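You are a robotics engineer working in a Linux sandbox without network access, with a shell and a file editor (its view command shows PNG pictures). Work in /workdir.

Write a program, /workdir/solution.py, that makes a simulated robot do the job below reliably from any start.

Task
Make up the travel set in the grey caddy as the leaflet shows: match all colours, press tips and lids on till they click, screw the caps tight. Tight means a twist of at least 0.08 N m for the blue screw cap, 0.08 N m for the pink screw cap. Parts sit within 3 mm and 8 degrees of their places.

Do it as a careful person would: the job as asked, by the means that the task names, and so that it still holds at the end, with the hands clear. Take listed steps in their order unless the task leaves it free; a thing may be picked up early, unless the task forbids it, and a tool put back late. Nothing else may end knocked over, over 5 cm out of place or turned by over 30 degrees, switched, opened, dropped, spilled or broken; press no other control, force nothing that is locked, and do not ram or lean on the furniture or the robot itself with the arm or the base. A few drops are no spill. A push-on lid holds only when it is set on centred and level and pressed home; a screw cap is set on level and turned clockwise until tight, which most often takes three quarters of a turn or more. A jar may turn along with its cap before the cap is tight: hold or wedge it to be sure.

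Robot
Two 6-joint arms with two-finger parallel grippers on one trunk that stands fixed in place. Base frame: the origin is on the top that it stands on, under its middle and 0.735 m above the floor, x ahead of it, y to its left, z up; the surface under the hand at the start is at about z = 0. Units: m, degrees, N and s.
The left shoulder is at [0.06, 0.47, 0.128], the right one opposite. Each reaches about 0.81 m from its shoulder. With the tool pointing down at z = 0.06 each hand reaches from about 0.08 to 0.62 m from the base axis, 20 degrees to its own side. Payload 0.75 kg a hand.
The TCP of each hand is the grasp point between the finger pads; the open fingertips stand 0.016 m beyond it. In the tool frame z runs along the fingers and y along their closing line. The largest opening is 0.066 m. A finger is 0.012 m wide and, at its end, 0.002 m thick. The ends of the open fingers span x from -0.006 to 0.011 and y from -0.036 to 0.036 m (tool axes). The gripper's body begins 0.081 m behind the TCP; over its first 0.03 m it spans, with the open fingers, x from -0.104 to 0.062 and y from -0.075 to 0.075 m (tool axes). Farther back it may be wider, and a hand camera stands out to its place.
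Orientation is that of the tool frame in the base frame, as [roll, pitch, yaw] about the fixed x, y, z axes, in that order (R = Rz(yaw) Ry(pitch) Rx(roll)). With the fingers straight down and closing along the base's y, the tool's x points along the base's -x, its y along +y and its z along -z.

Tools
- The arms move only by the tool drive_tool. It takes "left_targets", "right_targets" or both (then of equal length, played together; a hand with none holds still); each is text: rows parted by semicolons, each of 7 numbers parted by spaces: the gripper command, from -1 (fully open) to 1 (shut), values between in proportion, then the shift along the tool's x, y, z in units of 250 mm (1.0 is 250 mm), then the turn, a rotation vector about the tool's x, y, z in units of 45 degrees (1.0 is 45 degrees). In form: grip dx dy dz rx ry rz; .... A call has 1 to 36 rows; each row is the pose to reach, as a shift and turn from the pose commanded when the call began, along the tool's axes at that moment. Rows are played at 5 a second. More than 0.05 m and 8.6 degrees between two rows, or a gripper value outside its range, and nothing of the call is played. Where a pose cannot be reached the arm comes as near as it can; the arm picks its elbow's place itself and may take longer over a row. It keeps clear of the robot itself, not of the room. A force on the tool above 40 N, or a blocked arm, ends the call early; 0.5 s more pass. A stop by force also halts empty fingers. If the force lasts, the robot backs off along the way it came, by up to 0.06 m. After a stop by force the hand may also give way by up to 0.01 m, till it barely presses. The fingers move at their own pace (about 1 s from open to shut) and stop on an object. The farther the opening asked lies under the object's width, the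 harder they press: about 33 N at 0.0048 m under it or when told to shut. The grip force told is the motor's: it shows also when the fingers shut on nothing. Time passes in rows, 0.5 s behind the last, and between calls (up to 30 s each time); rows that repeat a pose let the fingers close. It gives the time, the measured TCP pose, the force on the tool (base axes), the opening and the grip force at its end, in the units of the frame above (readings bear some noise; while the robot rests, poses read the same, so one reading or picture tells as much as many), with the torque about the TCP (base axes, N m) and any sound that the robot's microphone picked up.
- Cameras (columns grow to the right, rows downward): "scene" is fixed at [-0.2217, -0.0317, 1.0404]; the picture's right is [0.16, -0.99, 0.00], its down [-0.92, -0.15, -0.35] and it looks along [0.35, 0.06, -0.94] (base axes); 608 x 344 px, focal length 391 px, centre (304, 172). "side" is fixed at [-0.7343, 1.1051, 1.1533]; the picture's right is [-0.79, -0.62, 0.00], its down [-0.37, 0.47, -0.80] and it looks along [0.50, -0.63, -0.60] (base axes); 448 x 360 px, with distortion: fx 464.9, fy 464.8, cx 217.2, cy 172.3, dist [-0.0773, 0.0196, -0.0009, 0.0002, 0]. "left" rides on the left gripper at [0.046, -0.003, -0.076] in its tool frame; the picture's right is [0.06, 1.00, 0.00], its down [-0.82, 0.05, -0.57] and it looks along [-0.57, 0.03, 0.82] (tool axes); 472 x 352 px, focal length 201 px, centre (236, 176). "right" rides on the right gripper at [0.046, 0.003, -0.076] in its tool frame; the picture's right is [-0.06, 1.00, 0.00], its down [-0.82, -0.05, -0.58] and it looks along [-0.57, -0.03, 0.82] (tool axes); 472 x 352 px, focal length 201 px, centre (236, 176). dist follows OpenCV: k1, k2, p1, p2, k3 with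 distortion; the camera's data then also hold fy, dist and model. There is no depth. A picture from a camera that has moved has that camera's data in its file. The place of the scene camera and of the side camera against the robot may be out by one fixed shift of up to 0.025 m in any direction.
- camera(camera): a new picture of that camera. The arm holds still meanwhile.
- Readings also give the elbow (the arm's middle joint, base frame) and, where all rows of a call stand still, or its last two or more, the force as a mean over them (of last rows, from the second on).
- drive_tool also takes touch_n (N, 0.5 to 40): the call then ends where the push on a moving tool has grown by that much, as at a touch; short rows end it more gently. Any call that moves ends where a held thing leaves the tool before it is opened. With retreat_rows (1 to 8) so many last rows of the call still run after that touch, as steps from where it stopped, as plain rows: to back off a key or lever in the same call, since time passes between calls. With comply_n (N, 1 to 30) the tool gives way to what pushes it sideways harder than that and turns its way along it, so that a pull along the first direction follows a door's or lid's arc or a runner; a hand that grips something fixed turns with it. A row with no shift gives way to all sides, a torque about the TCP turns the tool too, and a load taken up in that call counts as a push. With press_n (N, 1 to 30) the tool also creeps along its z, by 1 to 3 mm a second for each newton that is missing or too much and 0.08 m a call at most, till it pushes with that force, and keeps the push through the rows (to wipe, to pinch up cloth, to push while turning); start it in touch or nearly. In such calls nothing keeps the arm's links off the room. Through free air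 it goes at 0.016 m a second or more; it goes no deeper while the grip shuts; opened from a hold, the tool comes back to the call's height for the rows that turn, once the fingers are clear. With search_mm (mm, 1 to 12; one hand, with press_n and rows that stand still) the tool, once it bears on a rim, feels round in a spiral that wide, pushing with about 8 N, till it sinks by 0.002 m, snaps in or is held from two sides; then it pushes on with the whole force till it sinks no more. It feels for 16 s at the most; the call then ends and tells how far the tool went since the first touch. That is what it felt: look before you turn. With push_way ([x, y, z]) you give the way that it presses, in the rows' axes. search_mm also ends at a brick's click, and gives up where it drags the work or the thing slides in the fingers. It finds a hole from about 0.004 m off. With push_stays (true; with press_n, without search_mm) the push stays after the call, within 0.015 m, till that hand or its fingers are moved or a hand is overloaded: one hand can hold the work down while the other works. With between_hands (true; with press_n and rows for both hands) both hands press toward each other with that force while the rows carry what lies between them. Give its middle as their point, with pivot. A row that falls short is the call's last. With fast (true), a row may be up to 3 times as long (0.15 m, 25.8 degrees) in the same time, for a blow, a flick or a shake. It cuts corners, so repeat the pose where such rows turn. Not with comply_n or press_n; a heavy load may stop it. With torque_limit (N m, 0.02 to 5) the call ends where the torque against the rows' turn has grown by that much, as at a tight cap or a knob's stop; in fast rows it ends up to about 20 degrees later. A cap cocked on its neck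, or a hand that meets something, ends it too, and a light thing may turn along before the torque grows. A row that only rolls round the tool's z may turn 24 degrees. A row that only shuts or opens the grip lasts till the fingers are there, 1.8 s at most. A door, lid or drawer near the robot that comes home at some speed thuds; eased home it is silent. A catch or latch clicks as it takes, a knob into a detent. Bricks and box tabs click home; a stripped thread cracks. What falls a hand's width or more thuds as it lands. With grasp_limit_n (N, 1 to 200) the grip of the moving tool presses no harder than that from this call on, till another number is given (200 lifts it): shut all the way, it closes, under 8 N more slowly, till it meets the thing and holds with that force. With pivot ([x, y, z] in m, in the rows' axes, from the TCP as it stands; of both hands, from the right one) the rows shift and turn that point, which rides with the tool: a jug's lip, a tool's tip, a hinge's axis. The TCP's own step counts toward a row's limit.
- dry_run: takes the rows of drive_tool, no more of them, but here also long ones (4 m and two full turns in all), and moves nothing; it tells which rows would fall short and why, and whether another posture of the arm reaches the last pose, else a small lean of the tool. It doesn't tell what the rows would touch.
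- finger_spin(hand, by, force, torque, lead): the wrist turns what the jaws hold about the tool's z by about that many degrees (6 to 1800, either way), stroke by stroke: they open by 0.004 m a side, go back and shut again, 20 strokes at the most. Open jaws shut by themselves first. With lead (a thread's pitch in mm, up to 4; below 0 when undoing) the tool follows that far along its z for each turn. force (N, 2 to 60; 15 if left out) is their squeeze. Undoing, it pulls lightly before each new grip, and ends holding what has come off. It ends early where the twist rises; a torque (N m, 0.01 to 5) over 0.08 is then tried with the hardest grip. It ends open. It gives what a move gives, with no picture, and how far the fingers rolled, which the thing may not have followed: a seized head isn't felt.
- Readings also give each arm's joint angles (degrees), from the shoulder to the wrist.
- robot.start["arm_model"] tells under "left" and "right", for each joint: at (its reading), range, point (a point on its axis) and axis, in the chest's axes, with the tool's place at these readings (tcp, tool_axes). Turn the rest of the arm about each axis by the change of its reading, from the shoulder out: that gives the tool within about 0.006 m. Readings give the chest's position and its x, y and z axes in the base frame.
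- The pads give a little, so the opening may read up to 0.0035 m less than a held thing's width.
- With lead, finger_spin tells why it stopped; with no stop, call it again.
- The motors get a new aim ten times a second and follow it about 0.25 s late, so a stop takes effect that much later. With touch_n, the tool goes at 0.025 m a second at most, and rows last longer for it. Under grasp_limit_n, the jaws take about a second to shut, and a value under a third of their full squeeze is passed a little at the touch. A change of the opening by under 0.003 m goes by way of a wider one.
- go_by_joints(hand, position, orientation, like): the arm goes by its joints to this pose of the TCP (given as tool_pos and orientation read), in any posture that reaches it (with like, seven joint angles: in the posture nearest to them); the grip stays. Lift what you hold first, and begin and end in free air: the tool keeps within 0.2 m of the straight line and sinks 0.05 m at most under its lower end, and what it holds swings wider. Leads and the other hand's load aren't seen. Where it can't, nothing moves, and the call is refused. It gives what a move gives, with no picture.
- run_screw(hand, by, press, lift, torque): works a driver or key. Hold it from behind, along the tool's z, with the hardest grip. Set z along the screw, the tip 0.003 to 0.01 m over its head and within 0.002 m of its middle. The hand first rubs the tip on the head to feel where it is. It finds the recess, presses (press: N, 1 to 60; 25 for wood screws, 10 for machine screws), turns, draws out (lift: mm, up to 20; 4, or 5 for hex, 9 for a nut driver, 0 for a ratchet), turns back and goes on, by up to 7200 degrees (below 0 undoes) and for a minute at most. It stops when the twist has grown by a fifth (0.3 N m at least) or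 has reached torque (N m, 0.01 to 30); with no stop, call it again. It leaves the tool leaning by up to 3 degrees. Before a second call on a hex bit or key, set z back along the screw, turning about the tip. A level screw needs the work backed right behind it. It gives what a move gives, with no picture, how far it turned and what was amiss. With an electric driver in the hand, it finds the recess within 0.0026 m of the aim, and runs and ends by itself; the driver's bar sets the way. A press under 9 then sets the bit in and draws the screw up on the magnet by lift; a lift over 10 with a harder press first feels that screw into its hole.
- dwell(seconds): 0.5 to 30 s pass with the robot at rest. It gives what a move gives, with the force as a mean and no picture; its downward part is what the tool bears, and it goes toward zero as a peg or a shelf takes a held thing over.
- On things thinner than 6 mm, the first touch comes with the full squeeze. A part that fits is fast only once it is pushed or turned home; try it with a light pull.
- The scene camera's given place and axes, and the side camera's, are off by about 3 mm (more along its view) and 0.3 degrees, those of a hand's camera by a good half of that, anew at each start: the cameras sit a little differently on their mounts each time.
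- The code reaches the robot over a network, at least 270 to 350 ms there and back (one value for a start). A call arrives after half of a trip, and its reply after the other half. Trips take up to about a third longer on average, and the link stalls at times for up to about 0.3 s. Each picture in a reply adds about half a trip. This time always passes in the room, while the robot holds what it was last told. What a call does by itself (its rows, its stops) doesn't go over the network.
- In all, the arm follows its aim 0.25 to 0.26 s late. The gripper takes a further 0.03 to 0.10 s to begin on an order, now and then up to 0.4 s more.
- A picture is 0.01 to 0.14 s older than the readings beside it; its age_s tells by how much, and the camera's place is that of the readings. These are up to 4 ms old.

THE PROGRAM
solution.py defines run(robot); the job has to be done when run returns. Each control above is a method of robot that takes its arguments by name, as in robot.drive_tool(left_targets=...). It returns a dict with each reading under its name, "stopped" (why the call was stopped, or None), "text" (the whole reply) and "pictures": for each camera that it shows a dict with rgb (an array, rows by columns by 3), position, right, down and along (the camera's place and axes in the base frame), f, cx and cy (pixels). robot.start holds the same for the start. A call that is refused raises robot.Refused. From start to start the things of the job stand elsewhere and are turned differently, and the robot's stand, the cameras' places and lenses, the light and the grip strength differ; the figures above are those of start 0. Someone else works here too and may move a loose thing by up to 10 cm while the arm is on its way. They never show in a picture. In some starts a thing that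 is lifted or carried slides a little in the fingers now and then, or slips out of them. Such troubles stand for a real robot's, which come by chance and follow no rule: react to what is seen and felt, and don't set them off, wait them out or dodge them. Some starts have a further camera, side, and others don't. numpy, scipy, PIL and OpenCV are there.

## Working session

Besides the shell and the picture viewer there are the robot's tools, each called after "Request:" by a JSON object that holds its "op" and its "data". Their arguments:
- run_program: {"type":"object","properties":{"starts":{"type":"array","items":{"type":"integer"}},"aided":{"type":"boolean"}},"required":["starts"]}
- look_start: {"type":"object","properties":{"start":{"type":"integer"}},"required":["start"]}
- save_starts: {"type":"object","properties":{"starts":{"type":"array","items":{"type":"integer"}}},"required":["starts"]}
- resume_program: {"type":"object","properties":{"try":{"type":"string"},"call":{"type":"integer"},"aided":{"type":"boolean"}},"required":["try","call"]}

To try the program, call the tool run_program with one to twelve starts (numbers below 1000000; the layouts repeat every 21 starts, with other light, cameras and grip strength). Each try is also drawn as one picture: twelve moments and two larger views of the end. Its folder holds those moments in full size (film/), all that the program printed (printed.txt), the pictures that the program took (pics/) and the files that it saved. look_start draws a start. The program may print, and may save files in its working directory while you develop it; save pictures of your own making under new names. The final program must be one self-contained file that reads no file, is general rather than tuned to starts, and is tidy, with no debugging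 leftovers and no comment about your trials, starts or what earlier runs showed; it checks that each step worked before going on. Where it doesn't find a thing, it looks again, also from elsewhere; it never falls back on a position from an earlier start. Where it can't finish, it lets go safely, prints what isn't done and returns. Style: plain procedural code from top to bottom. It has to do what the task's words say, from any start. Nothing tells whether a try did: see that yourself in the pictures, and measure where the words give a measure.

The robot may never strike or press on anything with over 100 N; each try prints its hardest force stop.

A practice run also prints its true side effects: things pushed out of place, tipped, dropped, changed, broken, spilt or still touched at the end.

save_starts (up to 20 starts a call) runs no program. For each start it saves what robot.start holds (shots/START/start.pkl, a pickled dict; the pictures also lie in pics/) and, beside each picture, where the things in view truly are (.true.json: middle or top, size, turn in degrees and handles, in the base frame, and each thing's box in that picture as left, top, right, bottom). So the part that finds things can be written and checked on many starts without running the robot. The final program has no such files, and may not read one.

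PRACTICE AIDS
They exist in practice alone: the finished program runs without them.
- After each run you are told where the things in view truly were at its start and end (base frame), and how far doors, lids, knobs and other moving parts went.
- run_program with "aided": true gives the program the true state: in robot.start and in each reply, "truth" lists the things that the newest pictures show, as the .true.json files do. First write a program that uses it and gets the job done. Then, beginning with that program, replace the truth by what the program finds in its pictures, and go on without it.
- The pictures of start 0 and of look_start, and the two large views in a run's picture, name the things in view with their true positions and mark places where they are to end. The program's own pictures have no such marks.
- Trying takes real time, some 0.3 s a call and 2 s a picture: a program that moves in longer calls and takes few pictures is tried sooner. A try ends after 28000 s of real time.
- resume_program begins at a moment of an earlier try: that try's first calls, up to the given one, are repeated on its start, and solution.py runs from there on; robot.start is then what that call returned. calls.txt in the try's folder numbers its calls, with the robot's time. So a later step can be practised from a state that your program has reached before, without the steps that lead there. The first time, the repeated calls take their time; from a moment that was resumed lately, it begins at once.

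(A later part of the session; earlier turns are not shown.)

View /workdir/v/a.png

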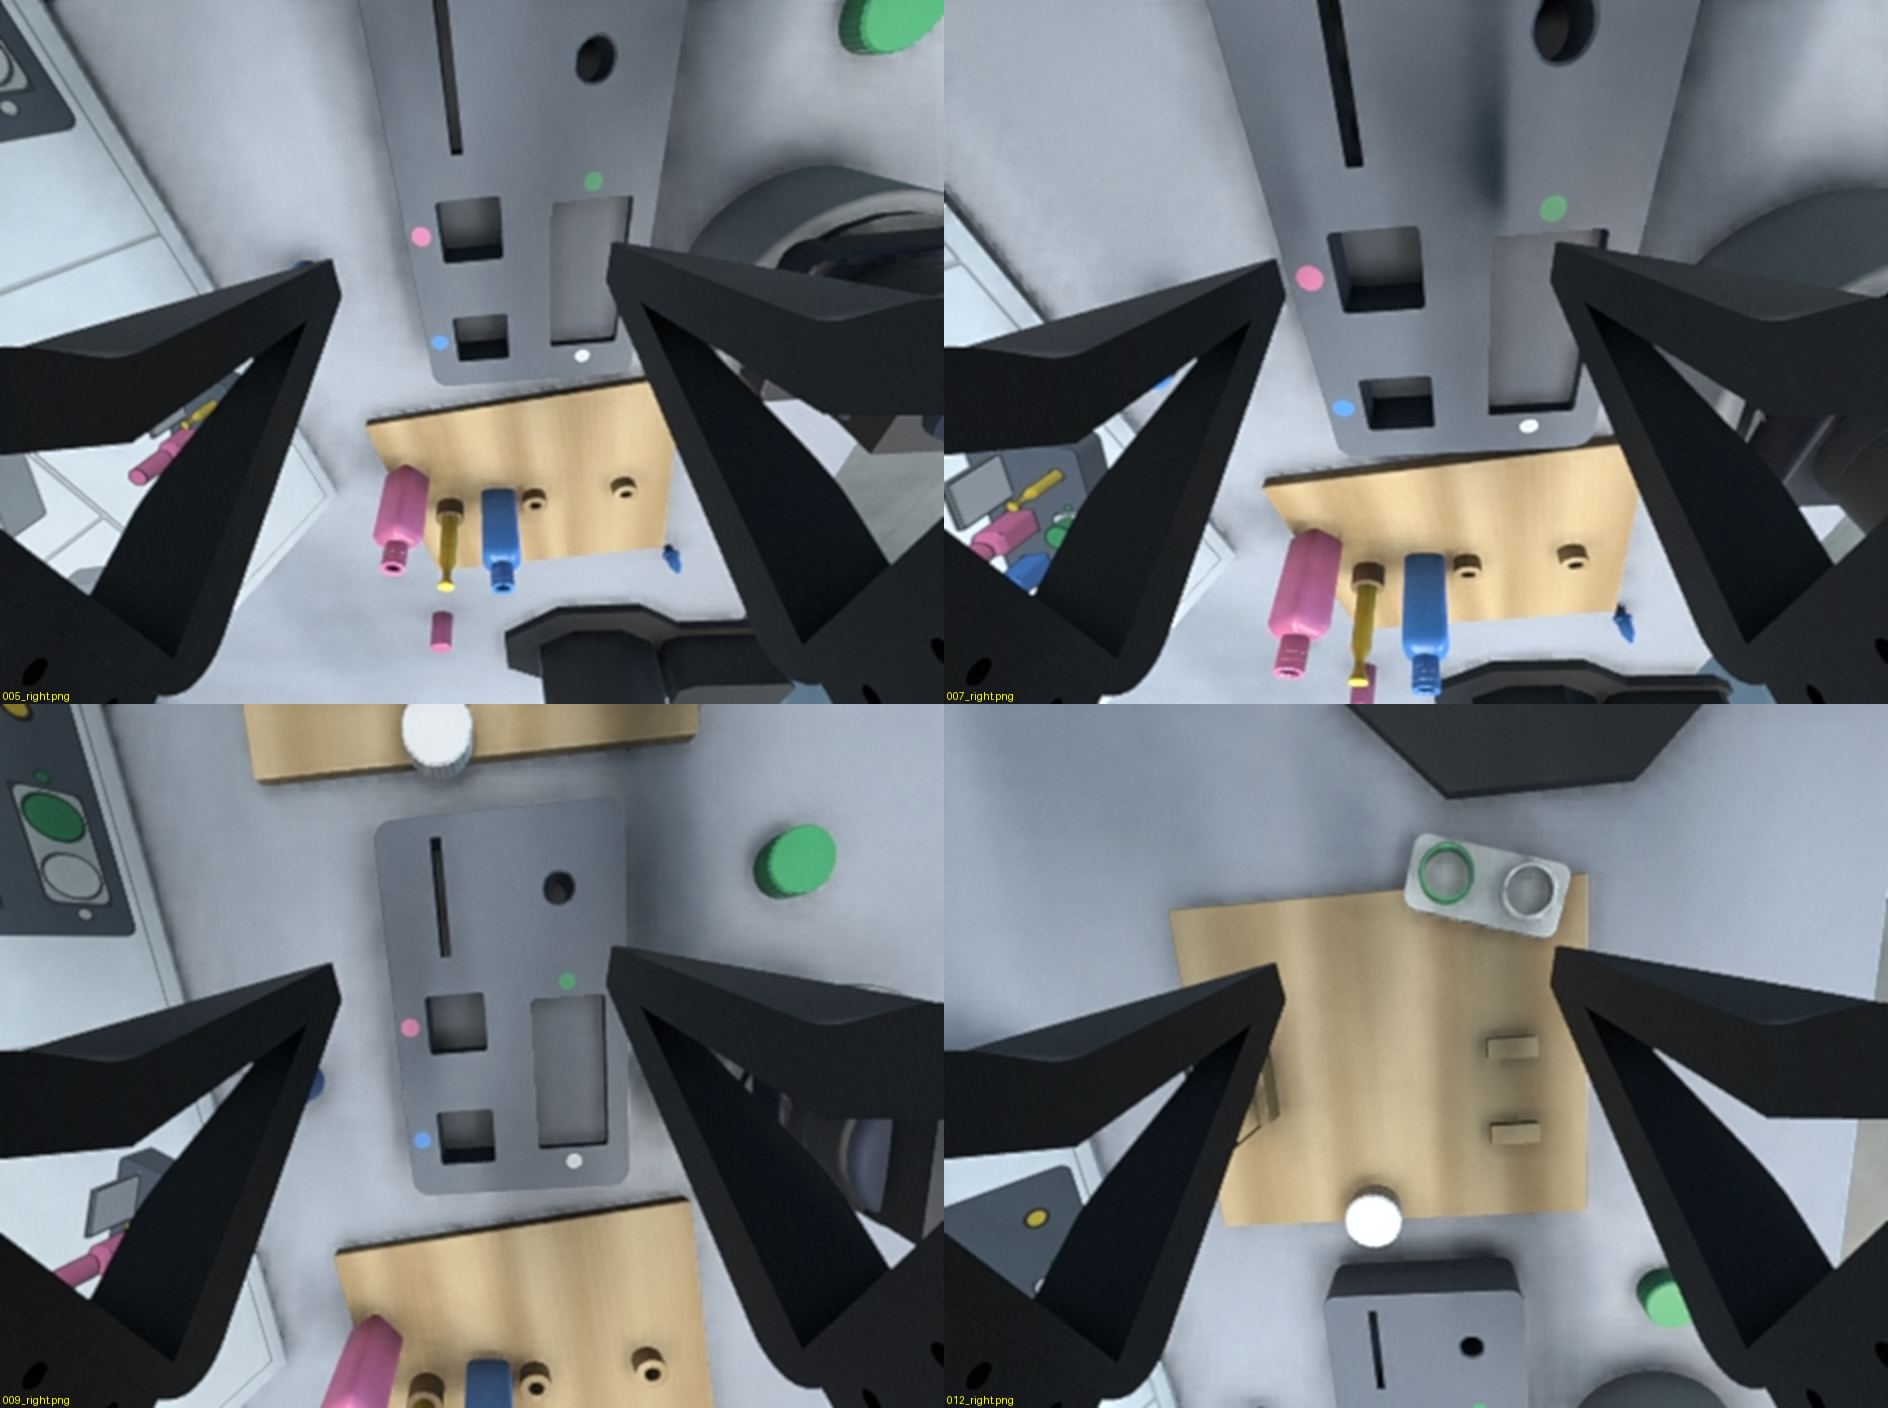

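View /workdir/v/b.png

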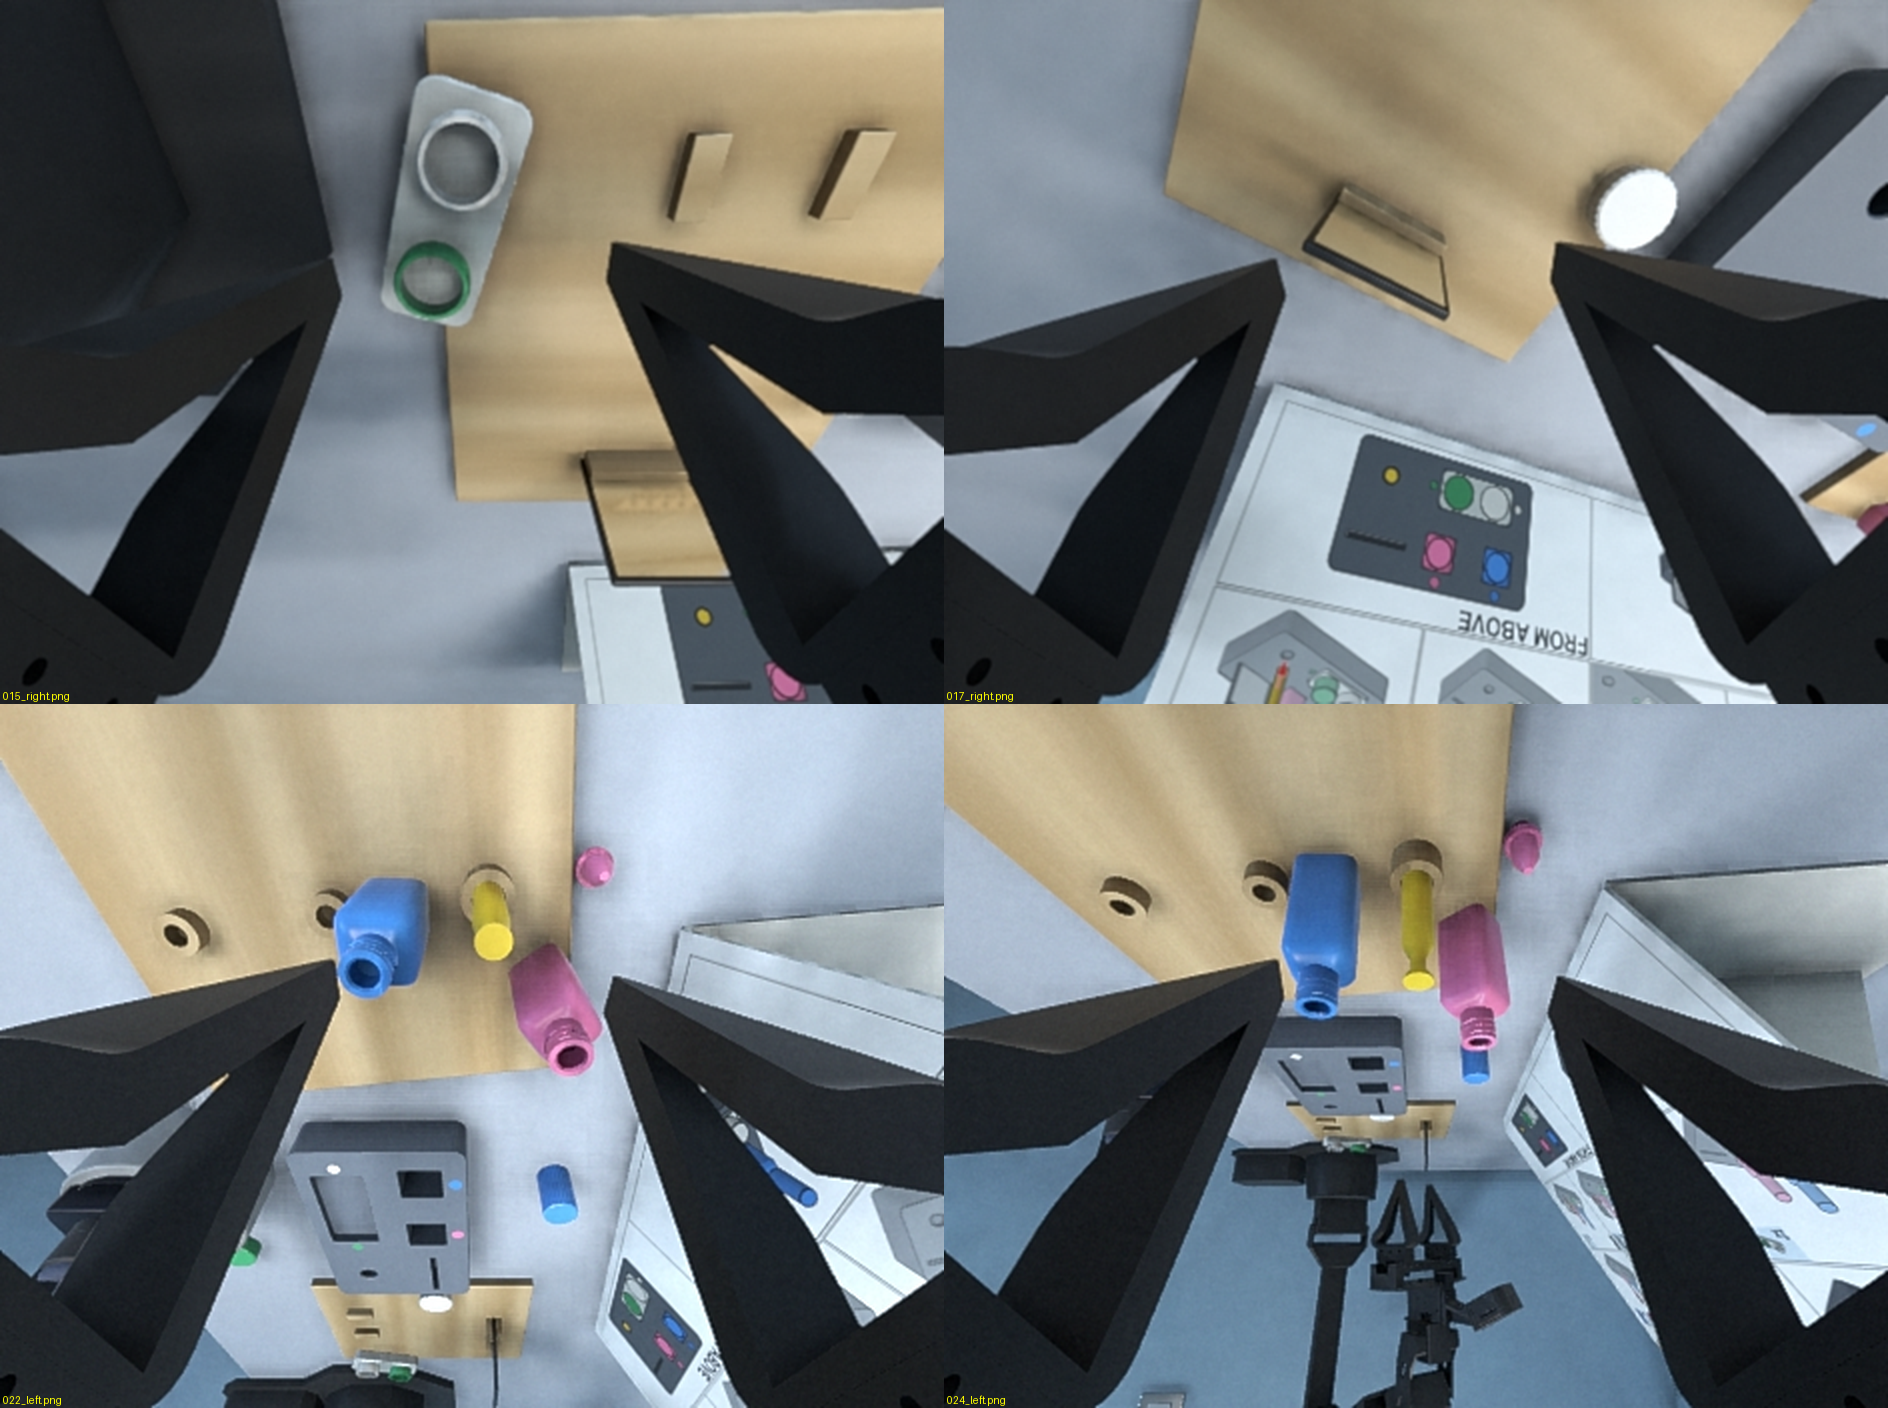

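```bash
cd /workdir; cat > t1.py <<'EOF'
import pickle,numpy as np
from scipy.spatial.transform import Rotation as Rot
np.set_printoptions(precision=4,suppress=True,linewidth=160)
st=pickle.load(open('shots/0/start.pkl','rb'))
log=pickle.load(open('runs/003_start0/log.pkl','rb'))
def fk(m,q):
    T=np.eye(4)
    for i in range(7):
        if i==2: continue
        a=np.array(m['axis'][i]);a/=np.linalg.norm(a);p=np.array(m['point'][i])
        R=Rot.from_rotvec(a*np.radians(q[i]-m['at'][i])).as_matrix()
        A=np.eye(4);A[:3,:3]=R;A[:3,3]=p-R@p;T=T@A
    M=np.eye(4);M[:3,:3]=np.array(m['tool_axes']);M[:3,:3]=M[:3,:3].T;M[:3,3]=m['tcp']
    return T@M
def zero(m):
    T=np.eye(4)
    for i in range(7):
        if i==2: continue
        a=np.array(m['axis'][i]);a/=np.linalg.norm(a);p=np.array(m['point'][i])
        print(i,T[:3,:3]@a,T[:3,:3]@p+T[:3,3])
        R=Rot.from_rotvec(a*np.radians(0-m['at'][i])).as_matrix()
        A=np.eye(4);A[:3,:3]=R;A[:3,3]=p-R@p;T=T@A
    print(fk(m,np.zeros(7)))
for s in (0,6):
  st=pickle.load(open(f'shots/{s}/start.pkl','rb'))
  for h in('left','right'): zero(st['arm_model'][h])
st=pickle.load(open('shots/0/start.pkl','rb'))
for r in log:
    if 't' in r:
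        last=r
        for h in('left','right'):
            T=fk(st['arm_model'][h],r[h+'_joint angles'])
            R=Rot.from_euler('xyz',r[h+'_orientation'],degrees=True).as_matrix()
            if h=='right':print(h,r[h+'_joint angles'],(T[:3,3]+r['chest position']-r[h+'_tool_pos'])*1000,Rot.from_matrix(T[:3,:3].T@R).as_rotvec(degrees=True))
    else:
        for h,p in r['pictures'].items():
            if h=='scene':continue
            R=Rot.from_euler('xyz',last[h+'_orientation'],degrees=True).as_matrix()
            print('   ',h,R.T@(p['position']-last[h+'_tool_pos']),R.T@p['right'],R.T@p['along'],p['f'])
for s in range(20):
    st=pickle.load(open(f'shots/{s}/start.pkl','rb'))
    o=[]
    for h in('left','right'):
        p=st['pictures'][h];R=Rot.from_euler('xyz',st[h+'_orientation'],degrees=True).as_matrix()
        o+=[np.round(R.T@(p['position']-st[h+'_tool_pos'])*1000,1),np.round(R.T@p['along'],3),p['f'],p['rgb'].shape[:2]]
    print(s,*o,st['chest position'],st['arm_model']['left']['point'][0],'dist' in p)
EOF
python3 t1.py
```

```text
0 [ 0.  0. -1.] [ 0.06   0.47  -0.048]
1 [0. 1. 0.] [0.06 0.47 0.  ]
3 [0. 1. 0.] [0.1196 0.47   0.3   ]
4 [-0.  0. -1.] [0.1195 0.47   0.5001]
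5 [0.0001 1.     0.    ] [0.1196 0.47   0.6001]
6 [-0. -0. -1.] [0.1196 0.47   0.7048]
[[ 1.      0.0008 -0.0008  0.1195]
 [-0.0008  1.      0.      0.47  ]
 [ 0.0008 -0.      1.      0.7998]
 [ 0.      0.      0.      1.    ]]
0 [0. 0. 1.] [ 0.06  -0.47  -0.048]
1 [-0.  1.  0.] [ 0.06 -0.47 -0.  ]
3 [-0.  1.  0.] [ 0.1196 -0.47    0.3   ]
4 [ 0.0001 -0.      1.    ] [ 0.1196 -0.47    0.5001]
5 [-0.0001  1.      0.    ] [ 0.1196 -0.47    0.6   ]
6 [ 0.0002 -0.      1.    ] [ 0.1197 -0.47    0.7048]
[[ 1.     -0.0008 -0.0006  0.1196]
 [ 0.0008  1.     -0.0001 -0.47  ]
 [ 0.0007  0.      1.      0.7998]
 [ 0.      0.      0.      1.    ]]
0 [ 0.  0. -1.] [ 0.06   0.47  -0.048]
1 [0. 1. 0.] [0.06 0.47 0.  ]
3 [ 0.  1. -0.] [0.1195 0.47   0.3   ]
4 [-0.  0. -1.] [0.1195 0.47   0.5001]
5 [-0.  1. -0.] [0.1196 0.47   0.6   ]
6 [-0. -0. -1.] [0.1195 0.47   0.7047]
[[ 1.      0.0007 -0.0008  0.1194]
 [-0.0007  1.      0.      0.47  ]
 [ 0.0008 -0.      1.      0.7997]
 [ 0.      0.      0.      1.    ]]
0 [0. 0. 1.] [ 0.06  -0.47  -0.048]
1 [-0.0001  1.      0.    ] [ 0.06 -0.47  0.  ]
3 [-0.0001  1.     -0.    ] [ 0.1195 -0.47    0.3   ]
4 [-0.  0.  1.] [ 0.1194 -0.47    0.4999]
5 [-0.0001  1.      0.    ] [ 0.1195 -0.47    0.6   ]
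6 [ 0.0001 -0.0001  1.    ] [ 0.1196 -0.47    0.7048]
[[ 1.     -0.0008 -0.0007  0.1195]
 [ 0.0009  1.     -0.0001 -0.47  ]
 [ 0.0007 -0.      1.      0.7998]
 [ 0.      0.      0.      1.    ]]
right [76.0, 4.5, 0.0, 90.3, -0.1, 85.3, 75.8] [0.3193 0.391  0.0476] [ 0.0668  0.0161 -0.0356]
    right [ 0.0465  0.0019 -0.0765] [-0.0602  0.9981 -0.0012] [-0.5742 -0.0337  0.8179] 201.3
right [77.7, 15.3, 0.0, 90.4, -0.3, 74.4, -11.4] [ 0.0574  0.056  -0.4912] [ 0.0392 -0.0193  0.0366]
    right [ 0.047   0.0027 -0.0762] [-0.0598  0.9982 -0.0004] [-0.575  -0.0341  0.8175] 201.3
right [79.2, 19.0, 0.0, 95.9, -0.4, 64.2, -10.9] [-0.0149  0.1525  0.109 ] [-0.0232  0.0509  0.0305]
    right [ 0.047   0.0029 -0.0759] [-0.061   0.9981  0.0003] [-0.5747 -0.0354  0.8176] 201.3
right [80.7, 32.3, 0.0, 66.5, -4.2, 105.4, -9.4] [-0.0329  0.4011 -0.3404] [-0.0226 -0.0176  0.0391]
    right [ 0.0471  0.003  -0.0761] [-0.0608  0.9981 -0.0001] [-0.5744 -0.0349  0.8179] 201.3
right [78.3, -9.3, 0.0, 125.3, -5.2, 87.8, -10.2] [ 0.0325  0.5216 -0.0667] [ 0.0653  0.0216 -0.0635]
    right [ 0.0471  0.0026 -0.076 ] [-0.0612  0.9981 -0.0009] [-0.5749 -0.0346  0.8175] 201.3
right [77.4, -30.5, 0.0, 151.4, 0.3, 59.1, 73.6] [0.0511 0.2948 0.1964] [ 0.0602 -0.0024  0.0016]
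    right [ 0.0464  0.002  -0.0763] [-0.0614  0.9981 -0.0015] [-0.5748 -0.0341  0.8176] 201.3
right [59.6, -10.9, 0.0, 127.6, 0.6, 64.0, 25.6] [ 0.0833  0.5835 -0.3854] [-0.0257 -0.0274 -0.0096]
    right [ 0.0466  0.002  -0.076 ] [-0.0605  0.9982  0.    ] [-0.5743 -0.0348  0.8178] 201.3
right [59.5, -10.9, 0.0, 127.5, 0.6, 64.0, 25.5] [ 0.2833  0.1526 -0.0213] [ 0.0193 -0.037  -0.0091]
    left [ 0.0463 -0.0012 -0.0749] [ 0.0579  0.9983 -0.    ] [-0.5739  0.0332  0.8182] 201.3
right [59.5, -10.9, 0.0, 127.4, 0.6, 64.0, 25.5] [0.379  0.4547 0.2438] [ 0.0629  0.053  -0.0082]
    left [ 0.0466 -0.0014 -0.0752] [ 0.0593  0.9982 -0.0002] [-0.5733  0.0342  0.8186] 201.3
right [59.5, -10.9, 0.0, 127.4, 0.6, 64.0, 25.5] [0.179  0.2547 0.0438] [-0.0371  0.053  -0.0081]
    left [ 0.047  -0.0016 -0.0747] [ 0.0589  0.9982 -0.0002] [-0.5738  0.034   0.8183] 201.3
0 [ 45.   -3.2 -74.8] [-0.574  0.034  0.818] 201.3 (352, 472) [ 46.3   2.3 -76. ] [-0.574 -0.035  0.818] 201.3 (352, 472) [0.0001, 0.0002, 0.128] [0.06, 0.47, -0.048] False
1 [ 47.8  -3.  -75.1] [-0.573  0.033  0.819] 201.3 (352, 472) [ 46.8   3.3 -76.6] [-0.574 -0.036  0.818] 201.3 (352, 472) [-0.0001, 0.0001, 0.1277] [0.06, 0.47, -0.048] False
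2 [ 46.7  -3.9 -74.7] [-0.573  0.035  0.819] 201.3 (352, 472) [ 47.1   2.5 -76.3] [-0.573 -0.033  0.819] 201.3 (352, 472) [-0.0002, 0.0, 0.128] [0.06, 0.47, -0.048] False
3 [ 45.5  -2.  -74.9] [-0.573  0.035  0.819] 201.3 (352, 472) [ 45.9   2.4 -76.5] [-0.573 -0.033  0.819] 201.3 (352, 472) [0.0001, -0.0, 0.1278] [0.06, 0.47, -0.048] False
4 [ 46.3  -3.8 -75. ] [-0.574  0.034  0.818] 201.3 (352, 472) [ 46.9   2.8 -76.3] [-0.574 -0.035  0.818] 201.3 (352, 472) [-0.0001, -0.0001, 0.1281] [0.06, 0.47, -0.048] False
5 [ 45.8  -3.9 -75. ] [-0.575  0.032  0.817] 201.3 (352, 472) [ 47.1   2.7 -76.4] [-0.575 -0.037  0.818] 201.3 (352, 472) [-0.0002, -0.0, 0.128] [0.06, 0.47, -0.048] False
6 [ 47.7  -2.1 -74.7] [-0.572  0.035  0.819] 201.3 (352, 472) [ 46.5   3.3 -76.1] [-0.574 -0.035  0.818] 201.3 (352, 472) [-0.0001, 0.0, 0.1281] [0.06, 0.47, -0.048] False
7 [ 45.2  -3.4 -74.6] [-0.574  0.034  0.818] 201.3 (352, 472) [ 47.    2.3 -76.1] [-0.576 -0.034  0.817] 201.3 (352, 472) [0.0001, 0.0, 0.1281] [0.06, 0.47, -0.048] False
8 [ 46.3  -3.8 -74.9] [-0.573  0.034  0.819] 201.3 (352, 472) [ 46.9   2.6 -76.2] [-0.573 -0.034  0.819] 201.3 (352, 472) [0.0001, 0.0, 0.1279] [0.06, 0.47, -0.048] False
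9 [ 45.3  -2.9 -74.9] [-0.574  0.031  0.818] 201.3 (352, 472) [ 46.3   2.1 -76.5] [-0.574 -0.037  0.818] 201.3 (352, 472) [0.0, -0.0, 0.1281] [0.06, 0.47, -0.048] False
10 [ 47.3  -3.3 -75.3] [-0.574  0.035  0.818] 201.3 (352, 472) [ 46.8   3.2 -76.4] [-0.574 -0.034  0.818] 201.3 (352, 472) [0.0001, 0.0, 0.1282] [0.06, 0.47, -0.048] False
11 [ 45.5  -3.4 -75.2] [-0.575  0.035  0.818] 201.3 (352, 472) [ 46.5   2.1 -76.4] [-0.575 -0.032  0.817] 201.3 (352, 472) [-0.0002, 0.0001, 0.128] [0.06, 0.47, -0.048] False
12 [ 45.9  -1.5 -74.8] [-0.574  0.033  0.818] 201.3 (352, 472) [ 46.1   2.9 -76.2] [-0.573 -0.035  0.819] 201.3 (352, 472) [0.0001, 0.0002, 0.128] [0.06, 0.47, -0.048] False
13 [ 47.9  -2.8 -74.7] [-0.574  0.035  0.818] 201.3 (352, 472) [ 46.7   3.3 -76.3] [-0.574 -0.033  0.818] 201.3 (352, 472) [0.0, 0.0001, 0.128] [0.06, 0.47, -0.048] False
14 [ 45.3  -3.5 -74.7] [-0.574  0.035  0.818] 201.3 (352, 472) [ 46.8   2.2 -76.2] [-0.573 -0.034  0.819] 201.3 (352, 472) [-0.0001, 0.0002, 0.128] [0.06, 0.47, -0.048] False
15 [ 47.1  -4.1 -74.6] [-0.574  0.034  0.818] 201.3 (352, 472) [ 47.3   3.  -76.2] [-0.575 -0.035  0.818] 201.3 (352, 472) [0.0, -0.0001, 0.128] [0.06, 0.47, -0.048] False
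16 [ 47.8  -2.5 -74.6] [-0.576  0.034  0.817] 201.3 (352, 472) [ 46.6   3.1 -76.2] [-0.576 -0.033  0.817] 201.3 (352, 472) [-0.0002, -0.0001, 0.1279] [0.06, 0.47, -0.048] False
17 [ 45.8  -4.  -74.7] [-0.574  0.035  0.818] 201.3 (352, 472) [ 46.8   2.4 -76.2] [-0.573 -0.033  0.819] 201.3 (352, 472) [0.0, -0.0, 0.1279] [0.06, 0.47, -0.048] False
18 [ 45.4  -3.2 -75.2] [-0.573  0.032  0.819] 201.3 (352, 472) [ 46.5   2.1 -76.3] [-0.572 -0.036  0.819] 201.3 (352, 472) [0.0, 0.0001, 0.1279] [0.06, 0.47, -0.048] False
19 [ 45.5  -3.5 -74.9] [-0.574  0.033  0.818] 201.3 (352, 472) [ 46.5   2.1 -76.1] [-0.574 -0.035  0.818] 201.3 (352, 472) [0.0001, 0.0001, 0.1279] [0.06, 0.47, -0.048] False
```

```bash
cd /workdir; mkdir -p dev; cat > dev/kin.py <<'EOF'
import numpy as np
from scipy.spatial.transform import Rotation as Rot
SIGN={'left':-1.0,'right':1.0}
SHOULDER={'left':np.array([0.06,0.47,0.128]),'right':np.array([0.06,-0.47,0.128])}
LIM=np.radians([[-175,175],[-104,70],[2,178],[-175,175],[-105,126],[-175,175]])
def rx(a):
    c,s=np.cos(a),np.sin(a);return np.array([[1,0,0],[0,c,-s],[0,s,c]])
def ry(a):
    c,s=np.cos(a),np.sin(a);return np.array([[c,0,s],[0,1,0],[-s,0,c]])
def rz(a):
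    c,s=np.cos(a),np.sin(a);return np.array([[c,-s,0],[s,c,0],[0,0,1]])
def fr(R=np.eye(3),p=(0,0,0)):
    T=np.eye(4);T[:3,:3]=R;T[:3,3]=p;return T
def inv(T): return fr(T[:3,:3].T,-T[:3,:3].T@T[:3,3])
TOOLR=Rot.from_rotvec([0,-0.0008,0]).as_matrix()
def chain(h,q):
    s=SIGN[h];R=rz(s*q[0]);p=SHOULDER[h];ax=[np.array([0,0,s]),R[:,1]];pt=[p,p]
    R=R@ry(q[1]);p=p+R@[0.05955,0,0.3];ax.append(R[:,1]);pt.append(p)
    R=R@ry(q[2]);p=p+R[:,2]*0.3;ax.append(s*R[:,2]);pt.append(p)
    R=R@rz(s*q[3]);ax.append(R[:,1]);pt.append(p)
    R=R@ry(q[4]);ax.append(s*R[:,2]);pt.append(p)
    R=R@rz(s*q[5]+s*0.0008)
    return fr(R@TOOLR,p+R[:,2]*0.1998),np.array(ax),np.array(pt)
def fk(h,q): return chain(h,q)[0]
def jac(h,q):
    T,ax,pt=chain(h,q);return np.vstack([np.cross(ax,T[:3,3]-pt).T,ax.T])
def ik(h,T):
    s=SIGN[h];Rt=T[:3,:3]@TOOLR.T;w=T[:3,3]-Rt[:,2]*0.1998-SHOULDER[h]
    a=np.arctan2(w[1],w[0]);r=np.hypot(w[0],w[1]);d=np.hypot(r,w[2]);L=np.hypot(0.05955,0.3);b=np.arctan2(0.05955,0.3)
    c=(d*d-L*L-0.09)/(2*L*0.3)
    if abs(c)>1: return None
    e=np.arccos(c);q1=np.arctan2(r,w[2])-np.arctan2(0.3*np.sin(e),L+0.3*c)-b;q2=e+b
    M=(rz(a)@ry(q1+q2)).T@Rt
    q=np.array([s*a,q1,q2,s*np.arctan2(M[1,2],M[0,2]),np.arccos(np.clip(M[2,2],-1,1)),s*np.arctan2(M[2,1],-M[2,0])-0.0008])
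    return q
def read_pose(r,h): return fr(Rot.from_euler('xyz',r[h+'_orientation'],degrees=True).as_matrix(),r[h+'_tool_pos'])
def cam_pose(p):
    R=np.array([p['right'],p['down'],p['along']],float).T;u,_,v=np.linalg.svd(R);return fr(u@v,p['position'])
def down(p,yaw,pitch=0,roll=0):
    return fr(rz(np.radians(yaw))@ry(np.radians(pitch))@rx(np.radians(roll))@np.diag([-1.,1,-1]),p)
EOF
cat > dev/collect1.py <<'EOF'
import time,pickle
def run(robot):
    rng=np.random.default_rng(int(robot.start['left_tool_pos'][0]*1e4))
    cmd={h:read_pose(robot.start,h) for h in SIGN}
    qc={h:ik(h,cmd[h]) for h in SIGN}
    log=[('start',robot.start)]
    th={t['name']:t for t in robot.start['truth']}
    cad=np.array(th['travel caddy']['centre'])
    def rows(h,Ts,g):
        o=[]
        for T in Ts:
            D=inv(cmd[h])@T;o.append(' '.join('%.6f'%v for v in [g,*(D[:3,3]/0.25),*(Rot.from_matrix(D[:3,:3]).as_rotvec(degrees=True)/45)]))
        return ';'.join(o)
    def path(h,q,fast):
        n=1
        while True:
            Ts=[fk(h,qc[h]+(q-qc[h])*i/n) for i in range(n+1)]
            k=2.5 if fast else 1
            if all(np.linalg.norm(a[:3,3]-b[:3,3])<0.045*k and Rot.from_matrix(a[:3,:3].T@b[:3,:3]).magnitude()<np.radians(8.3*k) for a,b in zip(Ts,Ts[1:])): return Ts[1:]
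            n+=1
    def mv(h,q,g=-1,fast=True,hold=2):
        Ts=path(h,q,fast);Ts+=[Ts[-1]]*hold
        t=time.time();r=robot.drive_tool(**{h+'_targets':rows(h,Ts,g)},fast=fast)
        log.append(('move',h,qc[h].copy(),q.copy(),r))
        cmd[h]=Ts[-1];qc[h]=q
        print('MOVE',h,len(Ts),round(time.time()-t,1),r['t'],np.round(np.degrees(ik(h,read_pose(r,h))-q),2),r['stopped'],r['text'][-100:] if 'short' in r['text'] else '')
    def cam(h):
        r=robot.camera(camera=h);log.append(('cam',h,r))
    G=np.array([[x,y,z] for x in(-0.11,0.065) for y in(-0.078,0.078) for z in(-0.08,-0.13)]+[[0,y,0.016] for y in(-.036,.036)]+[[0,0,-0.25]])
    def clear(T):
        P=G@T[:3,:3].T+T[:3,3]
        if P[:,2].min()<0.09: return False
        if (P[:,0]>0.25+0.36*P[:,2]).any(): return False
        m=(np.array([[0,0,z] for z in np.arange(0,0.5,0.02)])-T[:3,3])@T[:3,:3]
        if ((m[:,0]>-0.15)&(m[:,0]<0.11)&(abs(m[:,1])<0.12)&(m[:,2]<0.02)&(m[:,2]>-0.3)).any(): return False
        return True
    for h in SIGN:
        s=-SIGN[h]
        T=cmd[h].copy();T[2,3]=max(T[2,3],0.3);mv(h,ik(h,T))
        mv(h,ik(h,down([0.2,s*0.33,0.25],-s*90)))
    for h in SIGN:
        s=-SIGN[h];home=qc[h].copy();n=0
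        for g in(1,0,-1):
            mv(h,home,g,hold=3);cam(h)
        while n<18:
            p=np.array([rng.uniform(0.0,0.24),cad[1]+s*rng.uniform(-0.05,0.08 if n<10 else 0.33),rng.uniform(0.107,0.15 if n<10 else 0.2)])
            yaw=rng.uniform(-180,180);tilt=rng.uniform()<0.4
            T=down(p,yaw,rng.uniform(-35,45)*tilt,rng.uniform(-30,30)*tilt);q=ik(h,T)
            if q is None or (q<LIM[:,0]+0.1).any() or (q>LIM[:,1]-0.1).any() or q[4]<0.4: continue
            C=T@inv(read_pose(robot.start,h))@cam_pose(robot.start['pictures'][h]);c=(inv(C)@[*cad,1])[:3]
            if c[2]<0.05 or abs(c[0]/c[2])>0.45 or not -0.55<c[1]/c[2]<0.25: continue
            Ts=path(h,q,False)
            if not all(clear(A) for A in Ts): continue
            if 'short' in robot.dry_run(**{h+'_targets':rows(h,path(h,q,True),-1)})['text'].replace('no row','').split('fall ')[-1][:5]: continue
            mv(h,q);cam(h);n+=1
        T=cmd[h].copy();T[2,3]=0.25;T[:3,:3]=T[:3,:3]
        mv(h,ik(h,down([0.17,s*0.1,0.22],-s*90)))
        mv(h,home)
    pickle.dump(log,open('log.pkl','wb'))
EOF
cat dev/kin.py dev/collect1.py > solution.py; cat > t1.py <<'EOF'
import sys;sys.path.insert(0,'dev')
from kin import *
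import pickle
np.set_printoptions(precision=3,suppress=True)
for s in range(4):
    st=pickle.load(open(f'shots/{s}/start.pkl','rb'))
    for h in SIGN:
        m=st['arm_model'][h];q=np.radians(np.delete(m['at'],2));T=fk(h,q)
        print((T[:3,3]-m['tcp']-[0,0,0.128])*1000,Rot.from_matrix(np.array(m['tool_axes'])@T[:3,:3]).as_rotvec(degrees=True),np.degrees(ik(h,T)-q))
EOF
python3 t1.py
```

```text
[-0.092 -0.033 -0.11 ] [-0.001 -0.002 -0.008] [ 0. -0.  0. -0. -0.  0.]
[-0.066 -0.003 -0.051] [-0.01  -0.005  0.003] [ 0. -0.  0.  0. -0.  0.]
[-0.116  0.045 -0.077] [ 0.003 -0.006  0.001] [-0.  0. -0. -0.  0. -0.]
[-0.055  0.014 -0.105] [ 0.007 -0.004  0.007] [ 0. -0.  0. -0. -0.  0.]
[-0.114  0.021 -0.121] [-0.006 -0.002 -0.003] [ 0.  0. -0.  0.  0.  0.]
[-0.014  0.012 -0.082] [-0.005 -0.009  0.002] [ 0.  0.  0. -0.  0. -0.]
[-0.1   -0.017 -0.109] [-0.004  0.002  0.003] [ 0.  0. -0. -0.  0. -0.]
[-0.038 -0.021 -0.098] [0.003 0.001 0.004] [ 0. -0.  0. -0. -0.  0.]
```

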